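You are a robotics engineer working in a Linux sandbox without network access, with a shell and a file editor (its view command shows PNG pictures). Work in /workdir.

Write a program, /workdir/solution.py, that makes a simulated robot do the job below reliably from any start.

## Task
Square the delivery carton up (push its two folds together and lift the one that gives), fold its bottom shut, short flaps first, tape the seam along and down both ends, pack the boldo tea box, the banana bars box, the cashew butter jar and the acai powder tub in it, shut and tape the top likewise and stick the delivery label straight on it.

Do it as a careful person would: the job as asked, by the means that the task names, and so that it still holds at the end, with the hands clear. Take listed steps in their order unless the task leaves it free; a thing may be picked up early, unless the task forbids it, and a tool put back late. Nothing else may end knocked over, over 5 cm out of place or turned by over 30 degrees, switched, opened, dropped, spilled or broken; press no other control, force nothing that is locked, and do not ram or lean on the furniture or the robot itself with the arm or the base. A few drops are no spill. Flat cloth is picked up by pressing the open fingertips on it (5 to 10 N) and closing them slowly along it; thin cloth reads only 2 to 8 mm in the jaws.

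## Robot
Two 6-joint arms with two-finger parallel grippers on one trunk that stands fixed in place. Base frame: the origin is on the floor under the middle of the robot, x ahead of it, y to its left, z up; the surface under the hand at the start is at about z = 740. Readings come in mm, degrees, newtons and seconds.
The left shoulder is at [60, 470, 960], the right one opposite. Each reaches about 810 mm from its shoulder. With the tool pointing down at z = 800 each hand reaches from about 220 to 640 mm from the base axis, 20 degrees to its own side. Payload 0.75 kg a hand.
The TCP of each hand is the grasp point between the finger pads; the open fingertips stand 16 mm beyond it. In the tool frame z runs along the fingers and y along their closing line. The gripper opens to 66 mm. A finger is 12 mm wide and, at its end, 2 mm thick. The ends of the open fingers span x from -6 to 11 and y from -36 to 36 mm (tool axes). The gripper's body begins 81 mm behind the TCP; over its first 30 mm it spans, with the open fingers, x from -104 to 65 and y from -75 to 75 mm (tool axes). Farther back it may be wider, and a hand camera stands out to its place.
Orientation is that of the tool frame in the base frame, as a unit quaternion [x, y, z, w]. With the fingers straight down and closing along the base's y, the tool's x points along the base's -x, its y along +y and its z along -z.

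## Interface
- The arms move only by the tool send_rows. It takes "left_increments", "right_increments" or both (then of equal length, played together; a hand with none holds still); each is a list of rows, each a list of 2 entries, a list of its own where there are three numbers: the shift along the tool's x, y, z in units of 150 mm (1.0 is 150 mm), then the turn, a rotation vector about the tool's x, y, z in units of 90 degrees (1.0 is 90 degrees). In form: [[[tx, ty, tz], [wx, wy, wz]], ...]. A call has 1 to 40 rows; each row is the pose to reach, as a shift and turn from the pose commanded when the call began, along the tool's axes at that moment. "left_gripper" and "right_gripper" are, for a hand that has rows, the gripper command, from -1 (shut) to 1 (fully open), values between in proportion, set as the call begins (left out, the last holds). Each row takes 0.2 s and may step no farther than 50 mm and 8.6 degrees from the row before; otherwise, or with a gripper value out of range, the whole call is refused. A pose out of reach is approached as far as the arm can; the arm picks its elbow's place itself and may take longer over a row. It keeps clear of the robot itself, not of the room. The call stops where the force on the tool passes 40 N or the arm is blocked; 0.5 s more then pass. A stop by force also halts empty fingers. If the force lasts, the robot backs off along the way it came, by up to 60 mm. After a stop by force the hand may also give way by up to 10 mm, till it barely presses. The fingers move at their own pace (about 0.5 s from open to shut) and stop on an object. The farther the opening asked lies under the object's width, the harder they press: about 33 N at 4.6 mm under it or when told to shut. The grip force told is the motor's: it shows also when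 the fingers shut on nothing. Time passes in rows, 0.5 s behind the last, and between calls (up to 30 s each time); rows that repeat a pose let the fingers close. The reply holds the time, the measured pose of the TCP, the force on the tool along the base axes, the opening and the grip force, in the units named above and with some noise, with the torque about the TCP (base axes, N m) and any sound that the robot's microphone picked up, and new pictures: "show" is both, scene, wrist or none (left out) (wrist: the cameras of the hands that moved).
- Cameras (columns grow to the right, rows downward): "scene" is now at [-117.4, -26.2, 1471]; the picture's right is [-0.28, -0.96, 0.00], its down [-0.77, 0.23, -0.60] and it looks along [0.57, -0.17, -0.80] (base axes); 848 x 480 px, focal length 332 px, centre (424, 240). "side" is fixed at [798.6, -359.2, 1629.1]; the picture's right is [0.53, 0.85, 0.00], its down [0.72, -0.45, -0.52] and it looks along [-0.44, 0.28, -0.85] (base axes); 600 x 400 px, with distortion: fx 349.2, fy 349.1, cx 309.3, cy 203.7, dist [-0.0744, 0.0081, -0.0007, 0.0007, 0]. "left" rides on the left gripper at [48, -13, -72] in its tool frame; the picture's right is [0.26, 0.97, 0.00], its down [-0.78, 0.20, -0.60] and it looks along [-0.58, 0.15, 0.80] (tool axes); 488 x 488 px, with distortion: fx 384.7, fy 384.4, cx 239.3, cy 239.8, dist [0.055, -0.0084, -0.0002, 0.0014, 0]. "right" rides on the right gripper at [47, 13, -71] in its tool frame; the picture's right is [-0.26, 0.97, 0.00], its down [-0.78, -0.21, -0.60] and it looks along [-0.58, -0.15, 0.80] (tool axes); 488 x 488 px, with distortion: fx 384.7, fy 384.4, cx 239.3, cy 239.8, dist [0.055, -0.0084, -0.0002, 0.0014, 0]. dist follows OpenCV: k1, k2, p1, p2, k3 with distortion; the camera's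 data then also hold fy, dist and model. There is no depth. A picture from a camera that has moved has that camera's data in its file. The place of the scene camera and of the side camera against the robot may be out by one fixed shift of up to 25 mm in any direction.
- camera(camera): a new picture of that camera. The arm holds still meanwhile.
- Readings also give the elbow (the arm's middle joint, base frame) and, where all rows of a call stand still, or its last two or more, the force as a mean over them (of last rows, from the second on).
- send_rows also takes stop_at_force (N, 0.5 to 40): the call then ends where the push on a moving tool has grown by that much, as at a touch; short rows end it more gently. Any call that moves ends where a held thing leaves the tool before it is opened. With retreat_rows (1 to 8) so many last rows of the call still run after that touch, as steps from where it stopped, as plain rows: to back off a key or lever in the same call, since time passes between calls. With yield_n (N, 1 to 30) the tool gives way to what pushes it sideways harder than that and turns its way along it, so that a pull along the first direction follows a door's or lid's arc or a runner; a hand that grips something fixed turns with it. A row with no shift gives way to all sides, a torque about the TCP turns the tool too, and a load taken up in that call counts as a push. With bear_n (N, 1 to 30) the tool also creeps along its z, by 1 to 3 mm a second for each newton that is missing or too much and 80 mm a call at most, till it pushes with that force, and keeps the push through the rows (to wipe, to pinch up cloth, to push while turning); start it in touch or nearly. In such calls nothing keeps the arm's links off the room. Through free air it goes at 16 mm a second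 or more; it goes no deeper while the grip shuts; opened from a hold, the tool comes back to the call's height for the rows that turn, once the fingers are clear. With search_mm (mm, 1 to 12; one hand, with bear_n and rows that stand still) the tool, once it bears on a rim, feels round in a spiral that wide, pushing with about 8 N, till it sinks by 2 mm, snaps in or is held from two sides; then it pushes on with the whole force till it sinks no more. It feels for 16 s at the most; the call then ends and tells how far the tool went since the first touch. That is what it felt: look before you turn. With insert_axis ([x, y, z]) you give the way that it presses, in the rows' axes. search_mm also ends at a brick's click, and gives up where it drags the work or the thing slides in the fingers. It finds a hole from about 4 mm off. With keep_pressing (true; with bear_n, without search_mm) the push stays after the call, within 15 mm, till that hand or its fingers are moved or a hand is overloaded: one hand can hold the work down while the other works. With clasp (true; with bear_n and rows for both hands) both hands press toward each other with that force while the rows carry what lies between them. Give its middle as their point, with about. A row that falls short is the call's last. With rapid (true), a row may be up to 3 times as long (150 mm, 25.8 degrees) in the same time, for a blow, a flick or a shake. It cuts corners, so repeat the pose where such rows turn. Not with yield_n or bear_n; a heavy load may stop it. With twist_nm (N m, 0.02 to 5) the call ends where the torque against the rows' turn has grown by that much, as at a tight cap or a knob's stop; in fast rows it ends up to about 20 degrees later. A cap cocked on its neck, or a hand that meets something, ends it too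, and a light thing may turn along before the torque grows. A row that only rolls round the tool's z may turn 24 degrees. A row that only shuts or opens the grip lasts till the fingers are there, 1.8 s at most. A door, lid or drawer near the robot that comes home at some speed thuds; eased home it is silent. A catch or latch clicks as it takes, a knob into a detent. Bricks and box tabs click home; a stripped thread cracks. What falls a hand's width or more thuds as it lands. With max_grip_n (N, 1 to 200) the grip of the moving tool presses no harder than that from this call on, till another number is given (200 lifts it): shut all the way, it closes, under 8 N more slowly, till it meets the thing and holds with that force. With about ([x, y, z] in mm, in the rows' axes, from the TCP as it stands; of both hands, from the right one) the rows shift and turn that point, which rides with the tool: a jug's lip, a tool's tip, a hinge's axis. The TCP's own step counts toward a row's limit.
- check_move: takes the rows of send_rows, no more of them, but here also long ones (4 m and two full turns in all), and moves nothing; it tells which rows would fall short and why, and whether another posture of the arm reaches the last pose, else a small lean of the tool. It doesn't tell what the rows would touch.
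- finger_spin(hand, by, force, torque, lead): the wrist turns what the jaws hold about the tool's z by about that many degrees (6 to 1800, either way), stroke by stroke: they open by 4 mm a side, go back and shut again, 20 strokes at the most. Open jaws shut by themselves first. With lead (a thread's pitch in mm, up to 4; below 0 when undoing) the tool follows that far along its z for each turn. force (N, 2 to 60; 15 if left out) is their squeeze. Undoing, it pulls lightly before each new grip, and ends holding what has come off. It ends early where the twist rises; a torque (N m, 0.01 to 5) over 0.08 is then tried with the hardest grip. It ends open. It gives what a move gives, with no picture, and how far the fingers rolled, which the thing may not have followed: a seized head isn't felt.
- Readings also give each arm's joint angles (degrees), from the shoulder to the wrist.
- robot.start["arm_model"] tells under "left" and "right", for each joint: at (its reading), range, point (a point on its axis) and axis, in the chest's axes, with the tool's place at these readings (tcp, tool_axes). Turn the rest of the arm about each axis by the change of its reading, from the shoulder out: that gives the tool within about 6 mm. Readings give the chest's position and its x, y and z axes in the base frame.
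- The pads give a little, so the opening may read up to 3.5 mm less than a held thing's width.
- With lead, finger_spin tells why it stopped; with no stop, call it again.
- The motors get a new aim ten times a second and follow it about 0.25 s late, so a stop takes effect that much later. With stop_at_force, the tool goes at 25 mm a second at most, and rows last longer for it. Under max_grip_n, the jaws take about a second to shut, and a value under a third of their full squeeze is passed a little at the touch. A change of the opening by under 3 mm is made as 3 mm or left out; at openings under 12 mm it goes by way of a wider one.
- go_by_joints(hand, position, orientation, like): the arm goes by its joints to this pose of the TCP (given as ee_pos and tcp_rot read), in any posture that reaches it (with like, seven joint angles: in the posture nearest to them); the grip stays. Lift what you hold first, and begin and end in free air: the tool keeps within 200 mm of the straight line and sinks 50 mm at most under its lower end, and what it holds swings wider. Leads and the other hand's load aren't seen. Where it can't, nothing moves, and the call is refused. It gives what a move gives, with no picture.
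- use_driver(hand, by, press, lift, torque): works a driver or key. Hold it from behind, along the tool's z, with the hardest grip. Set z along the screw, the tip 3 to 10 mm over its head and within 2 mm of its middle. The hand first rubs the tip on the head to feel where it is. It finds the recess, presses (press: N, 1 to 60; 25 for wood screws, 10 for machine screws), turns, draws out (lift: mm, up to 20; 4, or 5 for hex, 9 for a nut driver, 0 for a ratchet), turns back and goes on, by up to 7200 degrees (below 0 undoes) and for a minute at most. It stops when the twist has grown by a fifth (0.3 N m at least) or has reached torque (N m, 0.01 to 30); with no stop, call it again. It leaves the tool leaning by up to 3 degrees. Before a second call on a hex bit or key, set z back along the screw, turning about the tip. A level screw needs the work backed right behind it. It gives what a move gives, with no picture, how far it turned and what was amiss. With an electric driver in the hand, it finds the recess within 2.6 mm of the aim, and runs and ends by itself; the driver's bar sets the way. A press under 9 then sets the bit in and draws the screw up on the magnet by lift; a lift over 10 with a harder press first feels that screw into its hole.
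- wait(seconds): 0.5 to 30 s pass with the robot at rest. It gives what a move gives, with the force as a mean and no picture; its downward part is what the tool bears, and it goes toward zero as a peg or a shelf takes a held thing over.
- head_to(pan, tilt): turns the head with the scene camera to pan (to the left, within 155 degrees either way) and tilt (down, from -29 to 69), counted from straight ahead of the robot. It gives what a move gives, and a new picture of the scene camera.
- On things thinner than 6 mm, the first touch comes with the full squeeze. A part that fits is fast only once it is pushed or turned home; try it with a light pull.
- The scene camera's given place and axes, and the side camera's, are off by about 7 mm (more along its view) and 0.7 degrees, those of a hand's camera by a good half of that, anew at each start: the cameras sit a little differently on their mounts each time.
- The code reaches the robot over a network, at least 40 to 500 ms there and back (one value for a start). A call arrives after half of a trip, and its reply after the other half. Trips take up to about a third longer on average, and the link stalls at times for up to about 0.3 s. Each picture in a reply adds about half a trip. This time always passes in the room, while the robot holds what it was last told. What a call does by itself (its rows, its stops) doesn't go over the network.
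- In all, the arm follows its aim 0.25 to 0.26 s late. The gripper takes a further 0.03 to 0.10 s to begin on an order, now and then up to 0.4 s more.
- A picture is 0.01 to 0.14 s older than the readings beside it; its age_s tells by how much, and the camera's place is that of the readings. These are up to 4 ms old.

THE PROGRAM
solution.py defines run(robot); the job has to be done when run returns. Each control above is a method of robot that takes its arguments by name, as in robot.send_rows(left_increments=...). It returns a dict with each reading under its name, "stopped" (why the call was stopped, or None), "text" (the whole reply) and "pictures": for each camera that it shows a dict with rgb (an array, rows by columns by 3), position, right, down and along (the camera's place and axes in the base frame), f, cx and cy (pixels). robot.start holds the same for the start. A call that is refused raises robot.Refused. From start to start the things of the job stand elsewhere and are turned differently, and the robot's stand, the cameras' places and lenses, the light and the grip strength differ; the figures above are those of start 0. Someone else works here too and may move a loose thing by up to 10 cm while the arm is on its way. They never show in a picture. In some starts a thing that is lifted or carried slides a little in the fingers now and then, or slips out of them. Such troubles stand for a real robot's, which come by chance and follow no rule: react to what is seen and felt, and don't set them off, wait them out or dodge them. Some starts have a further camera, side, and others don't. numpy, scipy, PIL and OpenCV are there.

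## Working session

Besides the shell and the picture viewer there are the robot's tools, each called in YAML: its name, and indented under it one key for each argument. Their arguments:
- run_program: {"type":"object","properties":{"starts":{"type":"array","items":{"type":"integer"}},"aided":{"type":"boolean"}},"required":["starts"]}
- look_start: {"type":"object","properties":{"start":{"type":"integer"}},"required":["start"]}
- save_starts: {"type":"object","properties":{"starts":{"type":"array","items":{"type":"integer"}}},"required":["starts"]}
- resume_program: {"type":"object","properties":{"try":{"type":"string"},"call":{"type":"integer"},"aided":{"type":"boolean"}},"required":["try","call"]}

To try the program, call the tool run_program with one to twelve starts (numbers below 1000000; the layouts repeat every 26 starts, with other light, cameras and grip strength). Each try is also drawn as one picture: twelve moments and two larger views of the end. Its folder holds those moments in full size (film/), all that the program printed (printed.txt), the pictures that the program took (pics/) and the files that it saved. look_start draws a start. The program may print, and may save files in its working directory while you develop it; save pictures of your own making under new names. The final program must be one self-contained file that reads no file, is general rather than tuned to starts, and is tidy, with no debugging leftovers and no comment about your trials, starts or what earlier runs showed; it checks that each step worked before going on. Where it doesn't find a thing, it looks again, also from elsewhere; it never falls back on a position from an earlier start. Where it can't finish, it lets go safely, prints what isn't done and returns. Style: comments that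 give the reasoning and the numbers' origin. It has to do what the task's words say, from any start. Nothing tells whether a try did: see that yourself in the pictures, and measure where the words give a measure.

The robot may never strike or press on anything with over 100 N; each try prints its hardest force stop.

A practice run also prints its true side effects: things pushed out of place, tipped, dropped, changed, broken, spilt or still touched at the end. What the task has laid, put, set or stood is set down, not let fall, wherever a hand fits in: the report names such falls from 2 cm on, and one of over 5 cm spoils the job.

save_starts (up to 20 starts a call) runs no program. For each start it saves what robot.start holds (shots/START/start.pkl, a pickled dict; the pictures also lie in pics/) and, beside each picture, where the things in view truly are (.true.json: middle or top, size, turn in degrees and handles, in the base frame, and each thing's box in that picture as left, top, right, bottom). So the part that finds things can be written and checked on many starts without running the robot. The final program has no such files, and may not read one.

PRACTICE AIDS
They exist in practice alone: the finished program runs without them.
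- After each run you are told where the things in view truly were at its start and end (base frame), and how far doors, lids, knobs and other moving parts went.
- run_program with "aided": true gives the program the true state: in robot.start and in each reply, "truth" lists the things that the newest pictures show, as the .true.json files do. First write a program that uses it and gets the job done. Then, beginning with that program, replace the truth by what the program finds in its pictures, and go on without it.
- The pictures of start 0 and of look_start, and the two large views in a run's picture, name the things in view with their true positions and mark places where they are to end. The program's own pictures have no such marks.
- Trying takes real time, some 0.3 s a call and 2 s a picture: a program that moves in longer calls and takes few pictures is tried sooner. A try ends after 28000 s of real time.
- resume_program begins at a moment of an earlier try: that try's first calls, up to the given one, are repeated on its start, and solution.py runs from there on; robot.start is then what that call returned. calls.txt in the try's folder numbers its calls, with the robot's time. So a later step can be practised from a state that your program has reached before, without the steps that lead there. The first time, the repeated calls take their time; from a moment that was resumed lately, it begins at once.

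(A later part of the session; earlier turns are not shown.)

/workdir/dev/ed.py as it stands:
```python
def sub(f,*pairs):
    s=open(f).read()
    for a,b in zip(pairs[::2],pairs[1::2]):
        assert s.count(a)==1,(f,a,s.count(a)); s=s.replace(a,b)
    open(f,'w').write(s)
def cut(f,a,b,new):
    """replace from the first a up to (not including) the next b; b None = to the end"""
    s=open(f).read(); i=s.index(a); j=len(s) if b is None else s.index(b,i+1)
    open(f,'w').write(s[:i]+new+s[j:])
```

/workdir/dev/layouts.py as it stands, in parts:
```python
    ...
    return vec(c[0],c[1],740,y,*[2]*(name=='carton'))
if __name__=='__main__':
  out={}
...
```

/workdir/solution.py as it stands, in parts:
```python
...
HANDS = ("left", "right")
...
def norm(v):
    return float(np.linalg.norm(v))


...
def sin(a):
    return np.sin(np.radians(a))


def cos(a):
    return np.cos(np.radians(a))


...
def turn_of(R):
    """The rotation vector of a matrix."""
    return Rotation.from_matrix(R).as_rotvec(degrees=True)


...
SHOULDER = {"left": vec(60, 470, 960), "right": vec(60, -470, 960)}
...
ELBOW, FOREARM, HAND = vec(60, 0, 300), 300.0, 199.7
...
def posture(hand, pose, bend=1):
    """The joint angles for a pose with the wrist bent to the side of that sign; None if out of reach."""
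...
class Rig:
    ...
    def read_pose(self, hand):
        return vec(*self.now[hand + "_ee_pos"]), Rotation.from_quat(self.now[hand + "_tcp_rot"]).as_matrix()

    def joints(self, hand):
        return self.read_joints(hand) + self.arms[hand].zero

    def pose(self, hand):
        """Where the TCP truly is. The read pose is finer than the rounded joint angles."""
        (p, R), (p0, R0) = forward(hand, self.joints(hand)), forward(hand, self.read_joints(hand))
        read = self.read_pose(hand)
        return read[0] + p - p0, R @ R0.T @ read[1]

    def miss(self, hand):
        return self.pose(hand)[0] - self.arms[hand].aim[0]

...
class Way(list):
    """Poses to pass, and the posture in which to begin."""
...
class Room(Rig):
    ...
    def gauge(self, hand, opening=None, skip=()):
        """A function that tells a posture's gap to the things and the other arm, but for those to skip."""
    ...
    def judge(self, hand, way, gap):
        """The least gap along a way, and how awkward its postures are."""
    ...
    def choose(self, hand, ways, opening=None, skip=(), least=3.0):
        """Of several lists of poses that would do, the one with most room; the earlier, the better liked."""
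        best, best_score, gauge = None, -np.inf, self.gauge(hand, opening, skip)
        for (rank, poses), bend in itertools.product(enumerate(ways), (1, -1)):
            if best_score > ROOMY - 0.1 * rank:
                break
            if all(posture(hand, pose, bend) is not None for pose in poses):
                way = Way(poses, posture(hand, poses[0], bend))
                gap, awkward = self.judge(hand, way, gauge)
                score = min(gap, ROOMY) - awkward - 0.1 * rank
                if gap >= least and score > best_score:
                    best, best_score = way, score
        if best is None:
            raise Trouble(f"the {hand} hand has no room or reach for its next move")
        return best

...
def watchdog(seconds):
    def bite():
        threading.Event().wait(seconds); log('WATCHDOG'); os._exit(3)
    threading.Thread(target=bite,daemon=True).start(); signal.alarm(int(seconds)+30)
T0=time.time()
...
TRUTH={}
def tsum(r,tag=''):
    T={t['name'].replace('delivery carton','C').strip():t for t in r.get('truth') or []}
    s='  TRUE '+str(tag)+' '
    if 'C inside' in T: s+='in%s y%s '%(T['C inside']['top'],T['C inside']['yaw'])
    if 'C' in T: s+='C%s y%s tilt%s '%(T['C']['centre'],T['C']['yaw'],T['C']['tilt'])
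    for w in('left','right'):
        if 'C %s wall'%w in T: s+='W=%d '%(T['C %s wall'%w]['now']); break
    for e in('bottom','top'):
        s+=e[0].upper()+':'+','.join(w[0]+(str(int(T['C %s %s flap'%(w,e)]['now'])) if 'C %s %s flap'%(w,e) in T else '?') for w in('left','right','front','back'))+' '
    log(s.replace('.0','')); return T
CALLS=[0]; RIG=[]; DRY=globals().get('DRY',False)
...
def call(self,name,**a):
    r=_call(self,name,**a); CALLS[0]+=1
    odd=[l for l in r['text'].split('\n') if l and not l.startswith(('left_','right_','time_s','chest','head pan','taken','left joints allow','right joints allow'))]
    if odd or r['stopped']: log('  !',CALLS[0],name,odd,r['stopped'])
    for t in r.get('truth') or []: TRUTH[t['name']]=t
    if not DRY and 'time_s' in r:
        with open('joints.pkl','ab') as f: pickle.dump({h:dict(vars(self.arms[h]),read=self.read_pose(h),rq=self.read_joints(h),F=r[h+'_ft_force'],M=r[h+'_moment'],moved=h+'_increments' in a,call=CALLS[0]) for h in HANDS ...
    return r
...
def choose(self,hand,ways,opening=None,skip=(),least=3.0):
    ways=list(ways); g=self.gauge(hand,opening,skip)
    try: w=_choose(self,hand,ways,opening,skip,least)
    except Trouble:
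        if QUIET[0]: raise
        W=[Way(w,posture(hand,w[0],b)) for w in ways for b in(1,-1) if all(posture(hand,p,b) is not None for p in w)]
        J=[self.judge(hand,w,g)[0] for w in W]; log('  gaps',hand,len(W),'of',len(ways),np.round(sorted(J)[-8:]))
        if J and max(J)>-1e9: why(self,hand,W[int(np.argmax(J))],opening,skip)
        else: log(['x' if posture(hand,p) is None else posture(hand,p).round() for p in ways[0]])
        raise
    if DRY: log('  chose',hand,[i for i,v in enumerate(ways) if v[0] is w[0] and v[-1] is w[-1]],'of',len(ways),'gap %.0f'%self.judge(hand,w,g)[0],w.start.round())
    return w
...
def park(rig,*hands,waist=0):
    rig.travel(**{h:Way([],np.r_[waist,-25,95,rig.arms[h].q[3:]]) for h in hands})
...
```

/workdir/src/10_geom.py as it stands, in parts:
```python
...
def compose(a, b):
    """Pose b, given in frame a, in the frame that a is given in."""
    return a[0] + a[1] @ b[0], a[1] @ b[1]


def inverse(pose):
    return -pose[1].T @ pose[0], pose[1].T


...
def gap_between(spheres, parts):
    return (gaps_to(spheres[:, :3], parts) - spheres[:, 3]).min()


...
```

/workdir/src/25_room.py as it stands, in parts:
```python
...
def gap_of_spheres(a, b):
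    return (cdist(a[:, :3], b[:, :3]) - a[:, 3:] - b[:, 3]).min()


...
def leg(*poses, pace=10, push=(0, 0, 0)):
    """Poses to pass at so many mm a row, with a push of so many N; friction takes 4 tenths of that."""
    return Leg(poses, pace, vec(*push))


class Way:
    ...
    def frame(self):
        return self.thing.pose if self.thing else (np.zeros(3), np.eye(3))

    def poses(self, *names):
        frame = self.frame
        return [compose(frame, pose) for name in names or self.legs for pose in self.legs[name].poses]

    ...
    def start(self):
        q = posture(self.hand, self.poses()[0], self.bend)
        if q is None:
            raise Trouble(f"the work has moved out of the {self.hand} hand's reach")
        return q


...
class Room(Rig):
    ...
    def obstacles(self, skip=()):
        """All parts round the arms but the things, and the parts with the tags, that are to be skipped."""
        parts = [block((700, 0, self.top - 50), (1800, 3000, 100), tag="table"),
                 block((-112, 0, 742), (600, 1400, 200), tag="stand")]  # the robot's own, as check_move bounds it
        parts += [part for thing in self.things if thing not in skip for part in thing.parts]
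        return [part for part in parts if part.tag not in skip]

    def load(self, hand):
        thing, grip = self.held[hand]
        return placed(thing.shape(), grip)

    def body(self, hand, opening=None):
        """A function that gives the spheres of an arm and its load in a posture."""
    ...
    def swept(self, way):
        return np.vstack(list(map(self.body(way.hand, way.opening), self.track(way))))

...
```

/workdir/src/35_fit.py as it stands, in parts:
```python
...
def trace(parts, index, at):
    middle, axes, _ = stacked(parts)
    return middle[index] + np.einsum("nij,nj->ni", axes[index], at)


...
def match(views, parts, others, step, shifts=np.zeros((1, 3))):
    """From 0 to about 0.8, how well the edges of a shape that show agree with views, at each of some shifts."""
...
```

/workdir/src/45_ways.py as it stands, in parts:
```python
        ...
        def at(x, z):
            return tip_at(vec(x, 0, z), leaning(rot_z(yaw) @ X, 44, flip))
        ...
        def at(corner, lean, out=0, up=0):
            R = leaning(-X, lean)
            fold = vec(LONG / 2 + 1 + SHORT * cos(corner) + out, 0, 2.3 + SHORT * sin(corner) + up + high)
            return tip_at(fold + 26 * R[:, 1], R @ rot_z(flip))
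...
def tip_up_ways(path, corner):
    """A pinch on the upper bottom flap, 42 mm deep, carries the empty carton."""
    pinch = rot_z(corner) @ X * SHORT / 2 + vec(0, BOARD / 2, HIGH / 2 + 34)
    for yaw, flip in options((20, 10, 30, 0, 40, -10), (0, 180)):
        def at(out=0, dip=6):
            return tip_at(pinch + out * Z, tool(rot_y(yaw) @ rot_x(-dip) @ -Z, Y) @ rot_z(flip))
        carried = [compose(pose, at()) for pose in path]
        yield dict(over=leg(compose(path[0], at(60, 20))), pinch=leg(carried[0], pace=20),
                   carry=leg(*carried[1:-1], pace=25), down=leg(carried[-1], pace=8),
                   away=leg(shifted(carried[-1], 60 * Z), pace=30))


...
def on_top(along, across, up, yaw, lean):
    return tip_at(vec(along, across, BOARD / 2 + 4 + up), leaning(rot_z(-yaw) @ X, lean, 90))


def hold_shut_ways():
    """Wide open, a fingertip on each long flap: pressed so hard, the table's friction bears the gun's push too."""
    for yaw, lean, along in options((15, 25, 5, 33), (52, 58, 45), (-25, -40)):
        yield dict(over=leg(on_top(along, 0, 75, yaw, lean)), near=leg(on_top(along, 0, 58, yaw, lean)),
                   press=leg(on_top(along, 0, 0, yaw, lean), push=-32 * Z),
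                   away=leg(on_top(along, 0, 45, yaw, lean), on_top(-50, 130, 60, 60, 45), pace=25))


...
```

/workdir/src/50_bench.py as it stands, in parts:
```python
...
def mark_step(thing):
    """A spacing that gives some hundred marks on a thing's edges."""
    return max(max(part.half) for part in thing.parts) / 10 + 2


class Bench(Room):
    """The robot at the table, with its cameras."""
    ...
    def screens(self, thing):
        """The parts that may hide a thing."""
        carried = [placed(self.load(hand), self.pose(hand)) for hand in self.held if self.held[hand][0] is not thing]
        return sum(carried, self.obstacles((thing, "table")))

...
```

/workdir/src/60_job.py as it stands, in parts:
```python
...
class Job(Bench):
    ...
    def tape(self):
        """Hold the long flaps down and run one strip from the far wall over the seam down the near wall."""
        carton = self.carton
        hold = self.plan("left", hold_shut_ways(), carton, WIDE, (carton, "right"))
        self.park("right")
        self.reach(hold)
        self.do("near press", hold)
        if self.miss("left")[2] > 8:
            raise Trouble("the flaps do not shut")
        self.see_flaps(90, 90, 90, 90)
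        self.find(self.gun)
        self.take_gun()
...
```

```bash
cd /workdir && ls runs | tail -8; ls runs/073_start0 runs/073_start0/pics | head -30; head -c 900 runs/073_start0/calls.txt; cat old/dev/tail.py; python3 -c "
import json,glob
T=json.load(open(sorted(glob.glob('shots/3/pics/*scene.true.json'))[0]))
for t in T['things']: print({k:v for k,v in t.items() if k!='box'})
"; df -h /workdir | tail -1
```

```text
071_start0
072_start0
073_start0
073_start12
073_start14
073_start17
073_start22
073_start9
runs/073_start0:
calls.txt
err.pkl
film
film.png
joints.pkl
log.txt
pics
printed.txt
solution.py
tour.pkl

runs/073_start0/pics:
000_left.json
000_left.png
000_right.json
000_right.png
000_scene.json
000_scene.png
000_side.json
000_side.png
004_scene.json
004_scene.png
006_left.json
006_left.png
009_left.json
009_left.png
011_left.json
011_left.png
014_left.json
1 0.9 s go_by_joints
2 1.8 s go_by_joints
3 4.9 s send_rows
4 6.1 s head_to
5 9.2 s send_rows
6 9.3 s camera
7 11.5 s send_rows
8 11.6 s camera
9 14.7 s send_rows
10 14.8 s camera
11 20.1 s send_rows
12 20.2 s camera
13 24.9 s send_rows
14 25.1 s camera
15 30.0 s send_rows
16 30.1 s camera
17 32.2 s send_rows
18 33.4 s go_by_joints
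19 35.9 s send_rows
20 36.0 s camera
21 44.8 s send_rows
22 46.6 s send_rows
23 46.7 s camera
24 51.9 s send_rows
25 52.0 s camera
26 57.1 s send_rows
27 57.2 s camera
28 64.8 s send_rows
29 67.5 s send_rows
30 67.6 s camera
31 69.3 s send_rows
32 69.4 s camera
33 73.2 s send_rows
34 73.3 s camera
35 78.8 s send_rows
36 78.9 s camera
37 82.3 s send_rows
38 82.4 s camera
39 84.9 s send_rows
40 85.0 s camera
41 89.1 s send_rows
42 89.3 s camera
43 92.7 s send_rows
44 93.9 s go_by_joints
45 97.2 s send_rows
46 97.3 s camera
47 102.6 s send_rows
48 102.7 s camera

_run=run
def run(robot):
    try: _run(robot)
    except Exception: log(''.join(traceback.format_exc().splitlines(True)[-1:]+[l for l in traceback.format_exc().splitlines(True) if "File" in l][-5:]))
    log('END calls',CALLS[0],'real',round(time.time()-T0))
{'name': 'delivery carton', 'centre': [359.0, -195.0, 742.0], 'size': [220.0, 101.0, 4.0], 'yaw': -80.0, 'tilt': 0, 'foot_top_z': [740.0, 743.0]}
{'name': 'boldo tea box', 'centre': [349.0, 46.0, 770.0], 'size': [100.0, 50.0, 60.0], 'yaw': -91.0, 'tilt': 0, 'foot_top_z': [740.0, 800.0]}
{'name': 'delivery carton inside', 'top': [315.0, -202.0, 818.0], 'size': [208.0, 138.0], 'yaw': -80.0}
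{'name': 'banana bars box', 'centre': [524.0, -2.0, 761.0], 'size': [100.0, 45.0, 42.0], 'yaw': -13.0, 'tilt': 0, 'foot_top_z': [740.0, 782.0]}
{'name': 'cashew butter jar', 'centre': [309.0, 182.0, 773.0], 'size': [54.0, 54.0, 66.0], 'yaw': 19.0, 'tilt': 0, 'foot_top_z': [740.0, 806.0]}
{'name': 'acai powder tub', 'centre': [392.0, 177.0, 777.0], 'size': [52.0, 52.0, 75.0], 'yaw': -7.0, 'tilt': 0, 'foot_top_z': [740.0, 815.0]}
{'name': 'delivery label', 'centre': [555.0, 121.0, 815.0], 'size': [76.0, 114.0, 0.0], 'yaw': -70.0, 'tilt': 0, 'foot_top_z': [814.0, 816.0]}
{'name': 'delivery carton back wall', 'centre': [384.0, -342.0, 751.0], 'moves': 'turns', 'axis': [-0.99, -0.17, 0.0], 'pivot': [403.0, -451.0, 749.0], 'now': 178.0, 'shut_open': [90.0, 0.0]}
{'name': 'delivery carton back top flap', 'centre': [472.0, -327.0, 751.0], 'handles': [[501.0, -322.0, 751.0]], 'moves': 'turns', 'axis': [-0.17, 0.99, 0.0], 'pivot': [434.0, -334.0, 751.0], 'now': 0.0, 'shut_open': [90.0, 0.0]}
{'name': 'delivery carton left wall', 'centre': [353.0, -160.0, 748.0], 'moves': 'turns', 'axis': [-0.99, -0.17, 0.0], 'pivot': [366.0, -234.0, 749.0], 'now': 2.0, 'shut_open': [90.0, 0.0]}
{'name': 'label feeder', 'centre': [580.0, 130.0, 777.0], 'size': [120.0, 118.0, 75.0], 'yaw': -70.0, 'tilt': 0, 'foot_top_z': [740.0, 815.0]}
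{'name': 'delivery carton back bottom flap', 'centre': [297.0, -358.0, 751.0], 'handles': [[274.0, -398.0, 751.0]], 'moves': 'turns', 'axis': [0.17, -0.99, 0.0], 'pivot': [334.0, -351.0, 751.0], 'now': 0.0, 'shut_open': [90.0, 0.0]}
{'name': 'delivery carton front top flap', 'centre': [446.0, -180.0, 742.0], 'handles': [[476.0, -175.0, 742.0]], 'moves': 'turns', 'axis': [0.17, -0.99, 0.0], 'pivot': [409.0, -186.0, 742.0], 'now': 0.0, 'shut_open': [90.0, 0.0]}
{'name': 'delivery carton left top flap', 'centre': [436.0, -146.0, 748.0], 'handles': [[466.0, -141.0, 748.0]], 'moves': 'turns', 'axis': [-0.17, 0.98, -0.03], 'pivot': [399.0, -152.0, 748.0], 'now': 0.0, 'shut_open': [90.0, 0.0]}
{'name': 'delivery carton front bottom flap', 'centre': [271.0, -210.0, 742.0], 'handles': [[236.0, -180.0, 742.0]], 'moves': 'turns', 'axis': [-0.17, 0.99, 0.0], 'pivot': [309.0, -203.0, 742.0], 'now': 0.0, 'shut_open': [90.0, 0.0]}
{'name': 'delivery carton left bottom flap', 'centre': [269.0, -175.0, 748.0], 'handles': [[244.0, -203.0, 749.0]], 'moves': 'turns', 'axis': [0.17, -0.98, 0.03], 'pivot': [307.0, -168.0, 748.0], 'now': 0.0, 'shut_open': [90.0, 0.0]}
/dev/vda        252G  2.4G   79G   3% /
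```

```bash
cd /workdir && cat > dev/dbg.py <<'E'


# ================= development only
import os,pickle,signal,sys,threading,time,base64,zlib,traceback,io
np.set_printoptions(precision=1, suppress=True, linewidth=170)
DRY=globals().get('DRY',False); T0=time.time(); CALLS=[0]; RIG=[]; TRUTH={}; FRESH={}
def watchdog(seconds):
    def bite():
        threading.Event().wait(seconds); log('WATCHDOG'); os._exit(3)
    threading.Thread(target=bite,daemon=True).start(); signal.alarm(int(seconds)+30)
def log(*a):
    with open('log.txt','a') as f: _print(*a,file=f)
_print=print
def print(*a): log('PRINT',*a)
def dump(*a):
    if not DRY:
        with open('trace.pkl','ab') as f: pickle.dump((CALLS[0],)+a,f)
def I(v): return str(np.round(v).astype(int).tolist()).replace(' ','')
def tsum():
    T={n.replace('delivery carton','C').strip():t for n,t in FRESH.items()}; s=''
    if 'C' in T: s+='C%s y%d t%d '%(I(T['C']['centre']),T['C']['yaw'],T['C']['tilt'])
    for w in('left','right'):
        if 'C %s wall'%w in T: s+='W%d '%(T['C %s wall'%w]['now']); break
    for e in('bottom','top'):
        a=[(str(int(T['C %s %s flap'%(w,e)]['now'])) if 'C %s %s flap'%(w,e) in T else '?') for w in('left','right','front','back')]
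        if set(a)-{'?','0'}: s+=e[0].upper()+':'+','.join(a)+' '
    return s
def patch(cls):
    def deco(f):
        old=getattr(cls,f.__name__); setattr(cls,f.__name__,lambda self,*a,**k:f(old,self,*a,**k))
    return deco
class Dev:
  @patch(Rig)
  def call(old,self,name,**a):
    try: r=old(self,name,**a)
    except self.robot.Refused as e: log('  ! refused',name,str(e)[:300]); raise
    CALLS[0]+=1
    odd=[l for l in r['text'].split('\n') if l and not l.startswith(('left_','right_','time_s','chest','head pan','taken','left joints allow','right joints allow'))]
    if odd or r['stopped']: log('  !',CALLS[0],name,odd,r['stopped'])
    if r.get('truth'):
        FRESH.clear(); FRESH.update({t['name']:t for t in r['truth']}); TRUTH.update(FRESH); dump('truth',dict(FRESH))
    if 'time_s' in r: dump('read',r['time_s'],{h:dict(q=self.arms[h].q,pose=self.pose(h),F=r[h+'_ft_force'],M=r[h+'_moment'],o=self.opening(h)) for h in HANDS})
    return r
  @patch(Bench)
  def shoot(old,self,camera):
    v=old(self,camera); v.id=CALLS[0]; dump('view',camera,v.joints,v.openings); return v
  @patch(Bench)
  def calibrate(old,self):
    r=old(self); dump('cal',self.errors,self.whites); log('  zeros',[a.zero for a in self.arms.values()]); return r
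  @patch(Bench)
  def refit(old,self,thing,views,*a,**k):
    dump('refit',thing.name,[v.id for v in views],freeze(self)); s=thing.state.copy(); ok=old(self,thing,views,*a,**k)
    dump('fitted',thing.name,thing.state.copy(),ok)
    if not DRY: log('    see',thing.name,[v.id for v in views][:3],'%.2f'%match(views,thing.parts,self.screens(thing),mark_step(thing))[0],I(thing.state),'d'+I(thing.state-s) if ok else 'NO')
    return ok
  @patch(Bench)
  def check_grip(old,self,hand,*a,**k):
    g=self.held[hand][1]; dump('grip',hand,freeze(self)); r=old(self,hand,*a,**k); d=compose(inverse(g),self.held[hand][1]); log('    grip',d[0],turn_of(d[1])); return r
  @patch(Room)
  def do(old,self,names,*ways):
    for n in names.split():
        old(self,n,*ways); FRESH.clear()
        if SNAP and not DRY and n not in('over','near'): self.shoot('scene')
        if not DRY: log('  #%d t%.0f %s'%(CALLS[0],self.now['time_s'],n),*['%s m%s F%s o%.0f'%(w.hand[0].upper(),I(w.frame[1].T@self.miss(w.hand)),I(w.frame[1].T@self.now[w.hand+'_ft_force']),self.opening(w.hand)) for w in ways],tsum())
  @patch(Room)
  def choose(old,self,hand,ways,thing=None,opening=None,skip=(),**k):
    seen=[]; t=time.time()
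    def spy():
        for w in ways: seen.append(w); yield w
    try: w=old(self,hand,spy(),thing,opening,skip,**k)
    except Trouble:
        LAST[:]=self,hand,seen,thing,thing and thing.state.copy(),opening,skip; raise
    log('    chose',hand[0].upper(),list(w.legs)[1:3],[i for i,v in enumerate(seen) if v is w.legs],'gap %.0f'%self.judge(w,self.gauge(hand,opening,skip))[0],I(w.start)); return w
LAST=[]
def why():
    self,hand,ways,thing,state,opening,skip=LAST; g=self.gauge(hand,opening,skip)
    if thing: thing.state=state
    W=[w for legs in ways for b in(1,-1) for w in [Way(hand,legs,thing,opening,b)] if all(posture(hand,p,b) is not None for p in w.poses())]
    J=[self.judge(w,g)[0] for w in W]; log('  WHY',hand,ways and list(ways[0]),len(W),'reachable of',len(ways),np.round(sorted(J)[-6:]))
    if J and max(J)>-1e9:
        S=self.swept(W[int(np.argmax(J))])
        log('   ',{n:round(v) for n,v in [(t.name,gap_between(S,t.parts)) for t in self.things if t not in skip]+[(p.tag,gap_between(S,[p])) for p in self.obstacles()[:2]]+[(h,gap_of_spheres(S,self.body(h)(self.arms[h].q))) for h in HANDS if h!=hand] if v<12})
    elif ways:
        w=Way(hand,ways[0],thing)
        for b in(1,-1): log('   ',[(n,round(norm(p[0]-p[1][:,2]*HAND-SHOULDER[hand]))) if posture(hand,p,b) is None else I(posture(hand,p,b)[3:]) for n in w.legs for p in w.poses(n)])
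def freeze(job):
    things={t.name:t for t in [job.table,job.carton,job.gun,job.feeder,job.leaflet,*job.berths]}
    class P(pickle.Pickler):
        def persistent_id(s,o):
            if isinstance(o,Thing): return 'T'+o.name
            if callable(o) and globals().get(getattr(o,'__name__',None)) is o and getattr(o,'__module__',None)==__name__: return 'G'+o.__name__
    f=io.BytesIO()
    P(f).dump(({k:v for k,v in vars(job).items() if k not in('robot','now','berths','dice')},{n:{k:v for k,v in vars(t).items() if getattr(v,'__name__','')!='<lambda>'} for n,t in things.items()},{k:v for k,v in job.now.items() if k.startswith(HANDS)}))
    return f.getvalue()
def thaw(job,b,now=False):
    things={t.name:t for t in [job.table,job.carton,job.gun,job.feeder,job.leaflet,*job.berths]}
    class U(pickle.Unpickler):
        def persistent_load(s,i): return things.get(i[1:],job.table) if i[0]=='T' else globals()[i[1:]]
    a,b,c=U(io.BytesIO(b)).load(); vars(job).update(a)
    for n,d in b.items(): vars(things[n]).update(d)
    if now: job.now=c
def trace_back():
    L=traceback.format_exc().splitlines(); log('  EXC',L[-1][:300],'<',' < '.join(l.split(', in ')[-1]+':'+l.split('line ')[1].split(',')[0] for l in L[::-1] if l.startswith('  File') and 'lambda' not in l))
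    if 'no room or reach' in L[-1] and LAST: why()
class Done(BaseException): pass
class Dev2:
  @patch(Job)
  def stages(old,job):
    RIG[:]=[job]; first=0
    if 'RESUME' in globals():
        first,CALLS[0],b=pickle.loads(zlib.decompress(base64.b64decode(RESUME))); thaw(job,b)
    def wrapped(k,name,stage):
        def go():
            if k>=UPTO: raise Done
            log('== %d %s #%d t%.0f real %.0f'%(k,name,CALLS[0],job.now['time_s'],time.time()-T0))
            if not os.path.exists('ck%d.pkl'%k): pickle.dump((k,CALLS[0],freeze(job)),open('ck%d.pkl'%k,'wb'))
            try: stage()
            except Exception: trace_back(); raise
        return name,go
    return [wrapped(k,*s) for k,s in enumerate(old(job))][first:]
_run=run
def run(robot):
    watchdog(LIMIT)
    try: _run(robot)
    except Done: pass
    except Trouble: pass
    except Exception: trace_back()
    log('END #%d t%.0f real %.0f'%(CALLS[0],RIG[0].now['time_s'],time.time()-T0))
    if not DRY:
        for c in('scene','left','right'): RIG[0].shoot(c)
        robot.head_to(pan=150,tilt=0)
E
cat > mk.sh <<'E'
#!/bin/sh
# [UPTO=n] [SNAP=0] [LIMIT=s] mk.sh [runs/X/ckN.pkl] : development build of solution.py
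cd /workdir; cat src/*.py dev/dbg.py $EXTRA > solution.py; echo "UPTO,SNAP,LIMIT=${UPTO:-99},${SNAP:-1},${LIMIT:-6000}" >> solution.py
if [ -n "$1" ]; then python3 -c "
import base64,zlib,pickle
b=open('$1','rb').read(); open('solution.py','a').write('RESUME=%r\n'%base64.b64encode(zlib.compress(b))); print('resume at call',pickle.loads(b)[1])"; fi
python3 -m py_compile solution.py
E
cat > dry.py <<'E'
#!/usr/bin/env python3
"""dry.py start..: runs solution.py on an ideal fake robot with perception stubbed; logs in /tmp/dry/N/log.txt"""
import os; os.environ['OMP_NUM_THREADS']=os.environ['OPENBLAS_NUM_THREADS']='1'
import sys,pickle,json,glob,shutil,numpy as np
def one(s):
    G={'__name__':'sol','DRY':True}; exec(compile(open('/workdir/solution.py').read(),'/workdir/solution.py','exec'),G)
    d=f'/tmp/dry/{s}'; shutil.rmtree(d,True); os.makedirs(d); os.chdir(d); L=pickle.load(open(f'/workdir/data/layout{s}.pkl','rb'))
    class Fake:
        class Refused(Exception): pass
        def __init__(self): self.start=pickle.load(open(f'/workdir/shots/{s}/start.pkl','rb')); self.t=0; self.o={h:66 for h in G['HANDS']}
        def __getattr__(self,name):
            def f(**a):
                r=dict(self.start,truth=[],text='',stopped=None); rig=G['RIG'][0]
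                self.t+=.8+.2*len(a.get('left_increments') or a.get('right_increments') or [])+a.get('seconds',0)
                for h in G['HANDS']:
                    q=rig.arms[h].q-rig.arms[h].zero; p,R=G['forward'](h,q)
                    if h+'_gripper' in a:
                        w=[getattr(t,'size',[0,20 if t is rig.gun else 3.5])[1] for t in rig.things if G['gaps_to'](p[None],t.parts)[0]<4]
                        self.o[h]=max([33*(a[h+'_gripper']+1)]+w)
                    r[h+'_opening']=self.o[h]; r[h+'_ee_pos']=p; r[h+'_tcp_rot']=G['Rotation'].from_matrix(R).as_quat(); r[h+'_joint angles']=np.insert(q,2,0)
                r['time_s']=self.t; return r
            return f
    exec(open('/workdir/dev/stubs.py').read(),dict(G,G=G,L=L))
    G['run'](Fake()); T=open('log.txt').read().split('\n'); k=[i for i,l in enumerate(T) if l.startswith('==')][-1]
    return f'{s}: {T[k]} shifts {sum("SHIFT" in l for l in T)} | '+'\n'.join(l for l in T[k:] if l.startswith(('  EXC','  WHY','    {','    [','END','PRINT')))
if __name__=='__main__':
    from multiprocessing import Pool
    S=list(map(int,sys.argv[1:])) or range(26)
    for r in (Pool(2,maxtasksperchild=1).imap(one,S) if len(S)>1 else map(one,S)): print(r,flush=True)
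E
cat > dev/stubs.py <<'E'
class V: id=0
def calibrate(self):
    for h in HANDS: self.arms[h].q=self.joints(h); self.arms[h].sent=self.read_pose(h)
    self.park(*HANDS); return [V]
def search(self,thing,view,cells=None,yaws=None):
    if not thing.state[:2].any(): thing.state=L[thing.name].copy()
    return True
def find_table(self,v): self.table.state=L['table']
Bench.calibrate=calibrate; Bench.search=search; Bench.find_table=find_table
Bench.look=lambda self,*c:[V]*len(c); Bench.refit=lambda *a,**k:True; Bench.scan=lambda *a,**k:None
Bench.check_grip=lambda self,hand,*a:self.held[hand][1]
n=[0]
def span(self): n[0]-=10; return n[0]
Job.span=span; Job.touch_down=lambda self,way,h:self.do('touch',way) or 0
_sd=Bench.set_down
def set_down(self,way): t=self.held[way.hand][0]; s=t.state; _sd(self,way); t is self.gun or log('SHIFT',way.hand,t.name,I(s),I(t.state))
Bench.set_down=set_down
E
chmod +x mk.sh dry.py; python3 - <<'E'
import pickle,numpy as np
np.set_printoptions(precision=0,suppress=True,linewidth=200)
for s in range(26):
    L=pickle.load(open(f'data/layout{s}.pkl','rb')); t=L['table']; a=np.radians(t[3])
    near=t[0]-t[4]*np.cos(a)-np.tan(a)*(-135-(t[1]-t[4]*np.sin(a)))
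    print(s,'near %.0f'%near,*[str(L[n][[0,1,3]]).replace('.','').replace('  ',' ') if L[n] is not None else n+' NONE' for n in L if n in('table','leaflet','label feeder','tape gun','carton') or L[n] is None])
E
```

```text
0 near 233 [ 960 -228  3] [ 384 -190 -92] [ 639 -264  3] [ 431 -619  13] [561 96  3]
1 near 249 [1069  65 -10] [ 439 -197 -102] [ 620 -313 -12] tape gun NONE [642 56 -12]
2 near 290 [1022  7  13] [515 -51 -74] [ 760 -116  10] [ 625 -455  26] [582 203 38]
3 near 274 [ 899 -217  4] [ 359 -195 -80] [ 627 -202  4] [ 474 -578  -0] [580 130 20]
4 near 205 [ 849 -293  -6] [ 342 -188 -92] [632 -94  8] [ 358 -647  12] [605 95 19]
5 near 242 [ 977 -225  2] [ 414 -207 -70] [703 -41  3] [ 437 -633  -7] [621 140 13]
6 near 237 [ 860 -325  -3] [ 469 -283 -117] [ 702 -204  -9] [ 347 -666  -5] [539 18 -3]
7 near 261 [ 972 -360  -4] [ 437 -321 -111] [ 654 -361  -4] [ 448 -691  -8] [624 -18 26]
8 near 275 [ 987 -126  4] [ 481 -144 -74] [947 293  5] [ 460 -517  11] [667 159 15]
9 near 285 [1004 -181  -4] [ 510 -129 -101] [ 726 -145  -5] [ 500 -546  16] [711 147  1]
10 near 342 [1044 -227  1] [ 545 -190 -89] leaflet NONE [ 537 -617  11] [688 101  1]
11 near 275 [989 -80  5] [496 -88 -84] [931 328  8] [ 571 -471  10] [644 239 11]
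12 near 255 [ 986 -242  -1] [ 457 -182 -91] [ 658 -259  -1] [ 425 -598  9] [606 106 -1]
13 near 258 [ 955 -393  -7] [ 424 -277 -103] [ 696 -366  -8] [ 338 -697 -11] [650 48 -12]
14 near 343 [1059 -70  10] [ 494 -122 -87] [ 752 -134  2] [ 598 -549  19] [685 184 23]
15 near 246 [ 909 -234  0] [ 456 -224 -54] [ 728 -163  3] [ 420 -580  -9] [611 55 17]
16 near 230 [ 972 -133  3] [346 -88 -84] [920 274  9] [ 423 -582  25] [612 136 16]
17 near 215 [ 941 -287  -4] [ 378 -207 -83] [ 645 -247 -22] [ 332 -586  5] [551 86 13]
18 near 199 [ 897 -324  -8] [ 434 -186 -78] [ 666 -257 -11] [ 325 -615  2] [590 84 -11]
19 near 292 [ 992 -138  2] [ 390 -133 -74] [957 232 -7] [ 535 -539  -2] [682 159  7]
20 near 349 [1046 -35  7] [437 -76 -76] leaflet NONE [ 572 -528  24] [662 261 -8]
21 near 249 [ 926 -226  3] [ 490 -228 -86] [ 724 -162  -2] [ 448 -604  -2] [592 150 -7]
22 near 272 [ 918 -431 -14] [ 422 -290 -124] [ 653 -286 -12] [ 278 -691  -8] [569 22 -20]
23 near 267 [ 932 -389 -10] [ 359 -270 -83] [ 722 -314  -9] [ 359 -682  9] [666 51 -38]
24 near 294 [1045 -424  8] [ 500 -167 -73] leaflet NONE [ 603 -597  29] [639 177 11]
25 near 271 [ 989 -225  -6] [ 489 -153 -84] [1026 225  -1] [ 440 -577  7] [695 137 17]
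```

```bash
cd /workdir && python3 - <<'E'
import pickle,numpy as np
for s in range(26):
    L=pickle.load(open(f'data/layout{s}.pkl','rb'))
    if L['leaflet'] is None: L['leaflet']=np.array([L['carton'][0]+240,L['carton'][1]-20,740,3.])
    if L['tape gun'] is None: L['tape gun']=np.array([400,-610,769,0.]); L['table']=np.array([960,-300,740,-8,720.])
    pickle.dump(L,open(f'data/layout{s}.pkl','wb'))
E
./mk.sh && time ./dry.py 0; cat /tmp/dry/0/log.txt | head -50
```

```text
0: == 2 stand it bottom up #45 t115 real 3 shifts 2 |   EXC sol.Trouble: the right hand has no room or reach for its next move < choose:593 < choose:2087 < plan:1694 < stand_up:1803 < go:2134 < choose:593 < choose:2087 < plan:1692
  WHY right ['over', 'pinch', 'carry', 'down', 'away'] 6 reachable of 12 [-inf  -6.  -6.  -6.  -6.  -3.]
    {'stand': -3}
END #45 t115 real 4
== 0 find the things #0 t0 real 0
== 1 square the carton up #1 t4 real 0
    chose L ['touch', 'meet'] [6] gap 12 [49,45,85,-117,-16,13]
    chose L ['touch', 'meet'] [0] gap 11 [46,47,82,-118,-33,-3]
    chose R ['touch', 'level'] [0] gap 26 [-15,25,119,49,59,-50]
    chose L ['down', 'up'] [0] gap 15 [61,34,100,-71,33,104]
    chose L ['down', 'up'] [1] gap 15 [35,19,139,61,-31,-27]
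SHIFT left banana bars box [415,50,740,-15] [430,330,740,4]
    chose R ['down', 'up'] [4] gap 29 [50,48,64,-48,47,78]
    chose L ['down', 'up'] [3] gap 9 [68,14,128,104,-38,-59]
    chose L ['down', 'up'] [3] gap 9 [68,14,128,104,-38,-59]
    chose L ['down', 'up'] [3] gap 9 [68,14,128,104,-38,-59]
    chose L ['down', 'up'] [3] gap 10 [69,16,124,105,-38,-61]
    chose L ['down', 'up'] [3] gap 10 [69,16,124,105,-38,-61]
    chose L ['down', 'up'] [3] gap 10 [69,16,124,105,-38,-61]
    chose L ['down', 'up'] [5] gap 14 [69,24,110,121,-54,-61]
    chose L ['down', 'up'] [5] gap 14 [69,24,110,121,-54,-61]
    chose L ['down', 'up'] [5] gap 14 [69,24,110,121,-54,-61]
    chose R ['down', 'up'] [2] gap 19 [60,51,64,44,32,-63]
SHIFT right acai powder tub [558,-55,740,93] [330,150,740,-175]
    chose R ['slide', 'away'] [1] gap 114 [31,22,114,0,44,-57]
    chose L ['touch', 'meet'] [0] gap 11 [46,47,82,-118,-33,-3]
    chose R ['touch', 'level'] [0] gap 26 [-15,25,119,49,59,-50]
    chose R ['touch', 'level'] [0] gap 26 [-15,25,119,49,59,-50]
== 2 stand it bottom up #45 t115 real 3
  EXC sol.Trouble: the right hand has no room or reach for its next move < choose:593 < choose:2087 < plan:1694 < stand_up:1803 < go:2134 < choose:593 < choose:2087 < plan:1692
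  WHY right ['over', 'pinch', 'carry', 'down', 'away'] 6 reachable of 12 [-inf  -6.  -6.  -6.  -6.  -3.]
    {'stand': -3}
END #45 t115 real 4
real	0m4.268s
user	0m4.037s
sys	0m0.109s
```

```bash
cd /workdir && python3 - <<'E'
import sys; sys.path.insert(0,'dev')
from ed import *
sub('dev/dbg.py',"        S=self.swept(W[int(np.argmax(J))])\n","        w=W[int(np.argmax(J))]; S=self.swept(w); log('    [',*[n+I([g(posture(hand,p,w.bend)) for p in w.poses(n)]) for n in w.legs])\n")
sub('dev/dbg.py',"L=traceback.format_exc().splitlines(); log","L=traceback.format_exc(chain=False).splitlines(); log")
E
./mk.sh; time ./dry.py 0 1 2 3 4 5 6 7 8 9 10 11 2>&1 | cut -c1-330
```

```text
0: == 2 stand it bottom up #45 t115 real 3 shifts 2 |   EXC sol.Trouble: the right hand has no room or reach for its next move < choose:593 < choose:2087 < plan:1694 < stand_up:1803 < go:2134
  WHY right ['over', 'pinch', 'carry', 'down', 'away'] 6 reachable of 12 [-inf  -6.  -6.  -6.  -6.  -3.]
    [ over[14] pinch[16] carry[29,141,140,139,139] down[138] away[139]
    {'stand': -3}
END #45 t115 real 4
1: == 2 stand it bottom up #62 t144 real 3 shifts 3 |   EXC sol.Trouble: the right hand has no room or reach for its next move < choose:593 < choose:2087 < plan:1694 < stand_up:1803 < go:2134
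  WHY right ['over', 'pinch', 'carry', 'down', 'away'] 6 reachable of 12 [-inf  -6.  -6.  -6.  -6.  -3.]
    [ over[14] pinch[16] carry[29,141,140,139,139] down[138] away[139]
    {'stand': -3}
END #62 t144 real 3
2: == 4 tape the bottom #69 t176 real 4 shifts 1 |   EXC sol.Trouble: the left hand has no room or reach for its next move < choose:593 < choose:2087 < plan:1694 < tape:1890 < go:2134
  WHY left ['over', 'near', 'press', 'away'] 34 reachable of 24 [-inf -inf -inf -inf -inf -inf]
    ['[-30,38,-141]', '[-32,36,-138]', '[-40,29,-129]', '[-34,34,-136]', '[41,52,115]']
    ['[150,-38,39]', '[148,-36,42]', '[140,-29,51]', '[146,-34,44]', '[-139,-52,-65]']
END #69 t176 real 4
3: == 4 tape the bottom #78 t192 real 4 shifts 2 |   EXC sol.Trouble: the left hand has no room or reach for its next move < choose:593 < choose:2087 < plan:1694 < tape:1890 < go:2134
  WHY left ['over', 'near', 'press', 'away'] 34 reachable of 24 [-inf -inf -inf -inf -inf -inf]
    ['[-30,38,-141]', '[-32,36,-138]', '[-40,29,-129]', '[-34,34,-136]', '[41,52,115]']
    ['[150,-38,39]', '[148,-36,42]', '[140,-29,51]', '[146,-34,44]', '[-139,-52,-65]']
END #78 t192 real 5
4: == 4 tape the bottom #82 t194 real 4 shifts 2 |   EXC sol.Trouble: the left hand has no room or reach for its next move < choose:593 < choose:2087 < plan:1694 < tape:1890 < go:2134
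  WHY left ['over', 'near', 'press', 'away'] 34 reachable of 24 [-inf -inf -inf -inf -inf -inf]
    ['[-30,38,-141]', '[-32,36,-138]', '[-40,29,-129]', '[-34,34,-136]', '[41,52,115]']
    ['[150,-38,39]', '[148,-36,42]', '[140,-29,51]', '[146,-34,44]', '[-139,-52,-65]']
END #82 t194 real 5
5: == 4 tape the bottom #82 t194 real 4 shifts 2 |   EXC sol.Trouble: the left hand has no room or reach for its next move < choose:593 < choose:2087 < plan:1694 < tape:1890 < go:2134
  WHY left ['over', 'near', 'press', 'away'] 34 reachable of 24 [-inf -inf -inf -inf -inf -inf]
    ['[-30,38,-141]', '[-32,36,-138]', '[-40,29,-129]', '[-34,34,-136]', '[41,52,115]']
    ['[150,-38,39]', '[148,-36,42]', '[140,-29,51]', '[146,-34,44]', '[-139,-52,-65]']
END #82 t194 real 4
6: == 2 stand it bottom up #55 t139 real 3 shifts 3 |   EXC sol.Trouble: the right hand has no room or reach for its next move < choose:593 < choose:2087 < plan:1694 < stand_up:1803 < go:2134
  WHY right ['over', 'pinch', 'carry', 'down', 'away'] 6 reachable of 12 [-inf  -6.  -6.  -6.  -6.  -3.]
    [ over[14] pinch[16] carry[29,141,140,139,139] down[138] away[139]
    {'stand': -3}
END #55 t139 real 4
7: == 4 tape the bottom #103 t241 real 5 shifts 4 |   EXC sol.Trouble: the left hand has no room or reach for its next move < choose:593 < choose:2087 < plan:1694 < tape:1890 < go:2134
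  WHY left ['over', 'near', 'press', 'away'] 34 reachable of 24 [-inf -inf -inf -inf -inf -inf]
    ['[-30,38,-141]', '[-32,36,-138]', '[-40,29,-129]', '[-34,34,-136]', '[41,52,115]']
    ['[150,-38,39]', '[148,-36,42]', '[140,-29,51]', '[146,-34,44]', '[-139,-52,-65]']
END #103 t241 real 6
8: == 2 stand it bottom up #45 t111 real 3 shifts 2 |   EXC sol.Trouble: the right hand has no room or reach for its next move < choose:593 < choose:2087 < plan:1694 < stand_up:1803 < go:2134
  WHY right ['over', 'pinch', 'carry', 'down', 'away'] 6 reachable of 12 [-6. -6. -6. -6. -6. -2.]
    [ over[14] pinch[18] carry[30,141,140,140,139] down[138] away[139]
    {'stand': -2}
END #45 t111 real 4
9: == 4 tape the bottom #83 t199 real 4 shifts 2 |   EXC sol.Trouble: the left hand has no room or reach for its next move < choose:593 < choose:2087 < plan:1694 < tape:1890 < go:2134
  WHY left ['over', 'near', 'press', 'away'] 34 reachable of 24 [-inf -inf -inf -inf -inf -inf]
    ['[-30,38,-141]', '[-32,36,-138]', '[-40,29,-129]', '[-34,34,-136]', '[41,52,115]']
    ['[150,-38,39]', '[148,-36,42]', '[140,-29,51]', '[146,-34,44]', '[-139,-52,-65]']
END #83 t199 real 5
10: == 2 stand it bottom up #35 t90 real 1 shifts 1 |   EXC sol.Trouble: the goods leave no room to work < make_room:1686 < stand_up:1804 < go:2134
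END #36 t93 real 2
11: == 2 stand it bottom up #36 t94 real 2 shifts 1 |   EXC sol.Trouble: the right hand has no room or reach for its next move < choose:593 < choose:2087 < plan:1694 < stand_up:1803 < go:2134
  WHY right ['over', 'pinch', 'carry', 'down', 'away'] 6 reachable of 12 [-inf  -6.  -6.  -6.  -6.  -3.]
    [ over[14] pinch[16] carry[29,141,140,139,139] down[138] away[139]
    {'stand': -3}
END #36 t94 real 2
real	0m25.394s
user	0m49.130s
sys	0m0.658s
```

```bash
cd /workdir && python3 - <<'E'
import sys; sys.path.insert(0,'dev')
from ed import *
sub('src/45_ways.py',"pinch=leg(carried[0], pace=20),\n                   carry=","pinch=leg(compose(path[0], at(15, 20)), carried[0], pace=20),\n                   carry=",
"away=leg(on_top(along, 0, 45, yaw, lean), on_top(-50, 130, 60, 60, 45), pace=25))","away=leg(on_top(along, 0, 45, yaw, lean), pace=25))")
sub('src/60_job.py','''flaps down
        self.do("run dip", gun)''','''flaps down
        self.park("left")
        self.do("run dip", gun)''')
sub('dry.py',"for r in (Pool","seen=set()\n    for r in (Pool","else map(one,S)): print(r,flush=True)","""else map(one,S)):
        L=r.split('\\n'); key=L[0].split('|')[1]
        print(r if key not in seen or 'EXC' not in key else L[0].split('|')[0]+'(same) '+key[-60:],flush=True); seen.add(key)""")
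E
./mk.sh; time ./dry.py 0 1 2 3 4 5 6 7 8 9 10 11 2>&1 | cut -c1-330
```

```text
0: == 12 stick the label on #335 t787 real 19 shifts 7 | END #354 t832 real 19
1: == 12 stick the label on #343 t792 real 18 shifts 7 | END #362 t838 real 19
2: == 12 stick the label on #322 t763 real 16 shifts 6 | END #339 t809 real 16
3: == 12 stick the label on #345 t798 real 17 shifts 8 | END #364 t844 real 18
4: == 12 stick the label on #357 t816 real 19 shifts 8 | END #376 t861 real 19
5: == 12 stick the label on #328 t761 real 16 shifts 6 | END #347 t807 real 16
6: == 5 turn the carton over #133 t322 real 7 shifts 3 |   EXC sol.Trouble: the hands have no room to turn the carton over < turn_over:1937 < go:2135
END #133 t322 real 10
7: == 12 stick the label on #350 t803 real 18 shifts 8 |   EXC sol.Trouble: the left hand has no room or reach for its next move < choose:593 < choose:2088 < label:1987 < go:2135
  WHY left ['over', 'down', 'up'] 0 reachable of 4 []
    [('over', 691), ('down', 691), ('up', 687)]
    [('over', 691), ('down', 691), ('up', 687)]
END #350 t803 real 18
8: == 12 stick the label on #329 t753 real 17 shifts 6 | END #348 t799 real 18
9: == 12 stick the label on #329 t762 real 17 shifts 6 | END #348 t808 real 18
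10: == 2 stand it bottom up #35 t90 real 1 shifts 1 |   EXC sol.Trouble: the goods leave no room to work < make_room:1686 < stand_up:1804 < go:2135
END #36 t93 real 2
11: == 12 stick the label on #315 t730 real 16 shifts 5 | END #334 t776 real 16
real	1m42.330s
user	3m11.837s
sys	0m0.736s
```

```bash
cd /workdir && (./dry.py 12 13 14 15 16 17 18 19 20 21 22 23 24 25 2>&1 | cut -c1-330)
```

```text
12: == 12 stick the label on #321 t745 real 16 shifts 6 | END #340 t791 real 16
13: == 12 stick the label on #355 t819 real 18 shifts 9 | END #374 t865 real 19
14: == 5 turn the carton over #114 t271 real 6 shifts 1 |   EXC sol.Trouble: the hands have no room to turn the carton over < turn_over:1937 < go:2135
END #114 t271 real 7
15: == 4 tape the bottom #82 t196 real 4 shifts 2 |   EXC sol.Trouble: the right hand has no room or reach for its next move < choose:593 < choose:2088 < take_gun:1880 < tape:1898 < go:2135
  WHY right ['over', 'down', 'up'] 0 reachable of 1 []
    [('over', 385), ('down', 376), ('up', 377), ('up', 377), ('up', 382)]
    [('over', 385), ('down', 376), ('up', 377), ('up', 377), ('up', 382)]
END #89 t211 real 5
16: == 12 stick the label on #315 t740 real 16 shifts 5 | END #334 t785 real 17
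17: == 1 square the carton up #1 t4 real 0 shifts 0 |   EXC sol.Trouble: there is no place to square the carton up < drag:1720 < square:1761 < go:2135
END #1 t4 real 4
18: == 12 stick the label on #339 t779 real 18 shifts 7 | END #358 t824 real 19
19: == 4 tape the bottom #91 t220 real 6 shifts 3 (same) oose:593 < choose:2088 < take_gun:1880 < tape:1898 < go:2135
20: == 5 turn the carton over #99 t237 real 4 shifts 0 (same) e no room to turn the carton over < turn_over:1937 < go:2135
21: == 12 stick the label on #334 t778 real 16 shifts 7 | END #353 t823 real 17
22: == 12 stick the label on #355 t833 real 20 shifts 9 | END #374 t879 real 21
23: == 12 stick the label on #330 t759 real 16 shifts 7 | END #349 t804 real 16
24: == 1 square the carton up #1 t3 real 0 shifts 8 |   EXC sol.Trouble: the goods leave no room to work < make_room:1686 < drag:1721 < square:1761 < go:2135
END #85 t179 real 7
25: == 12 stick the label on #321 t746 real 15 shifts 6 | END #338 t792 real 15
```

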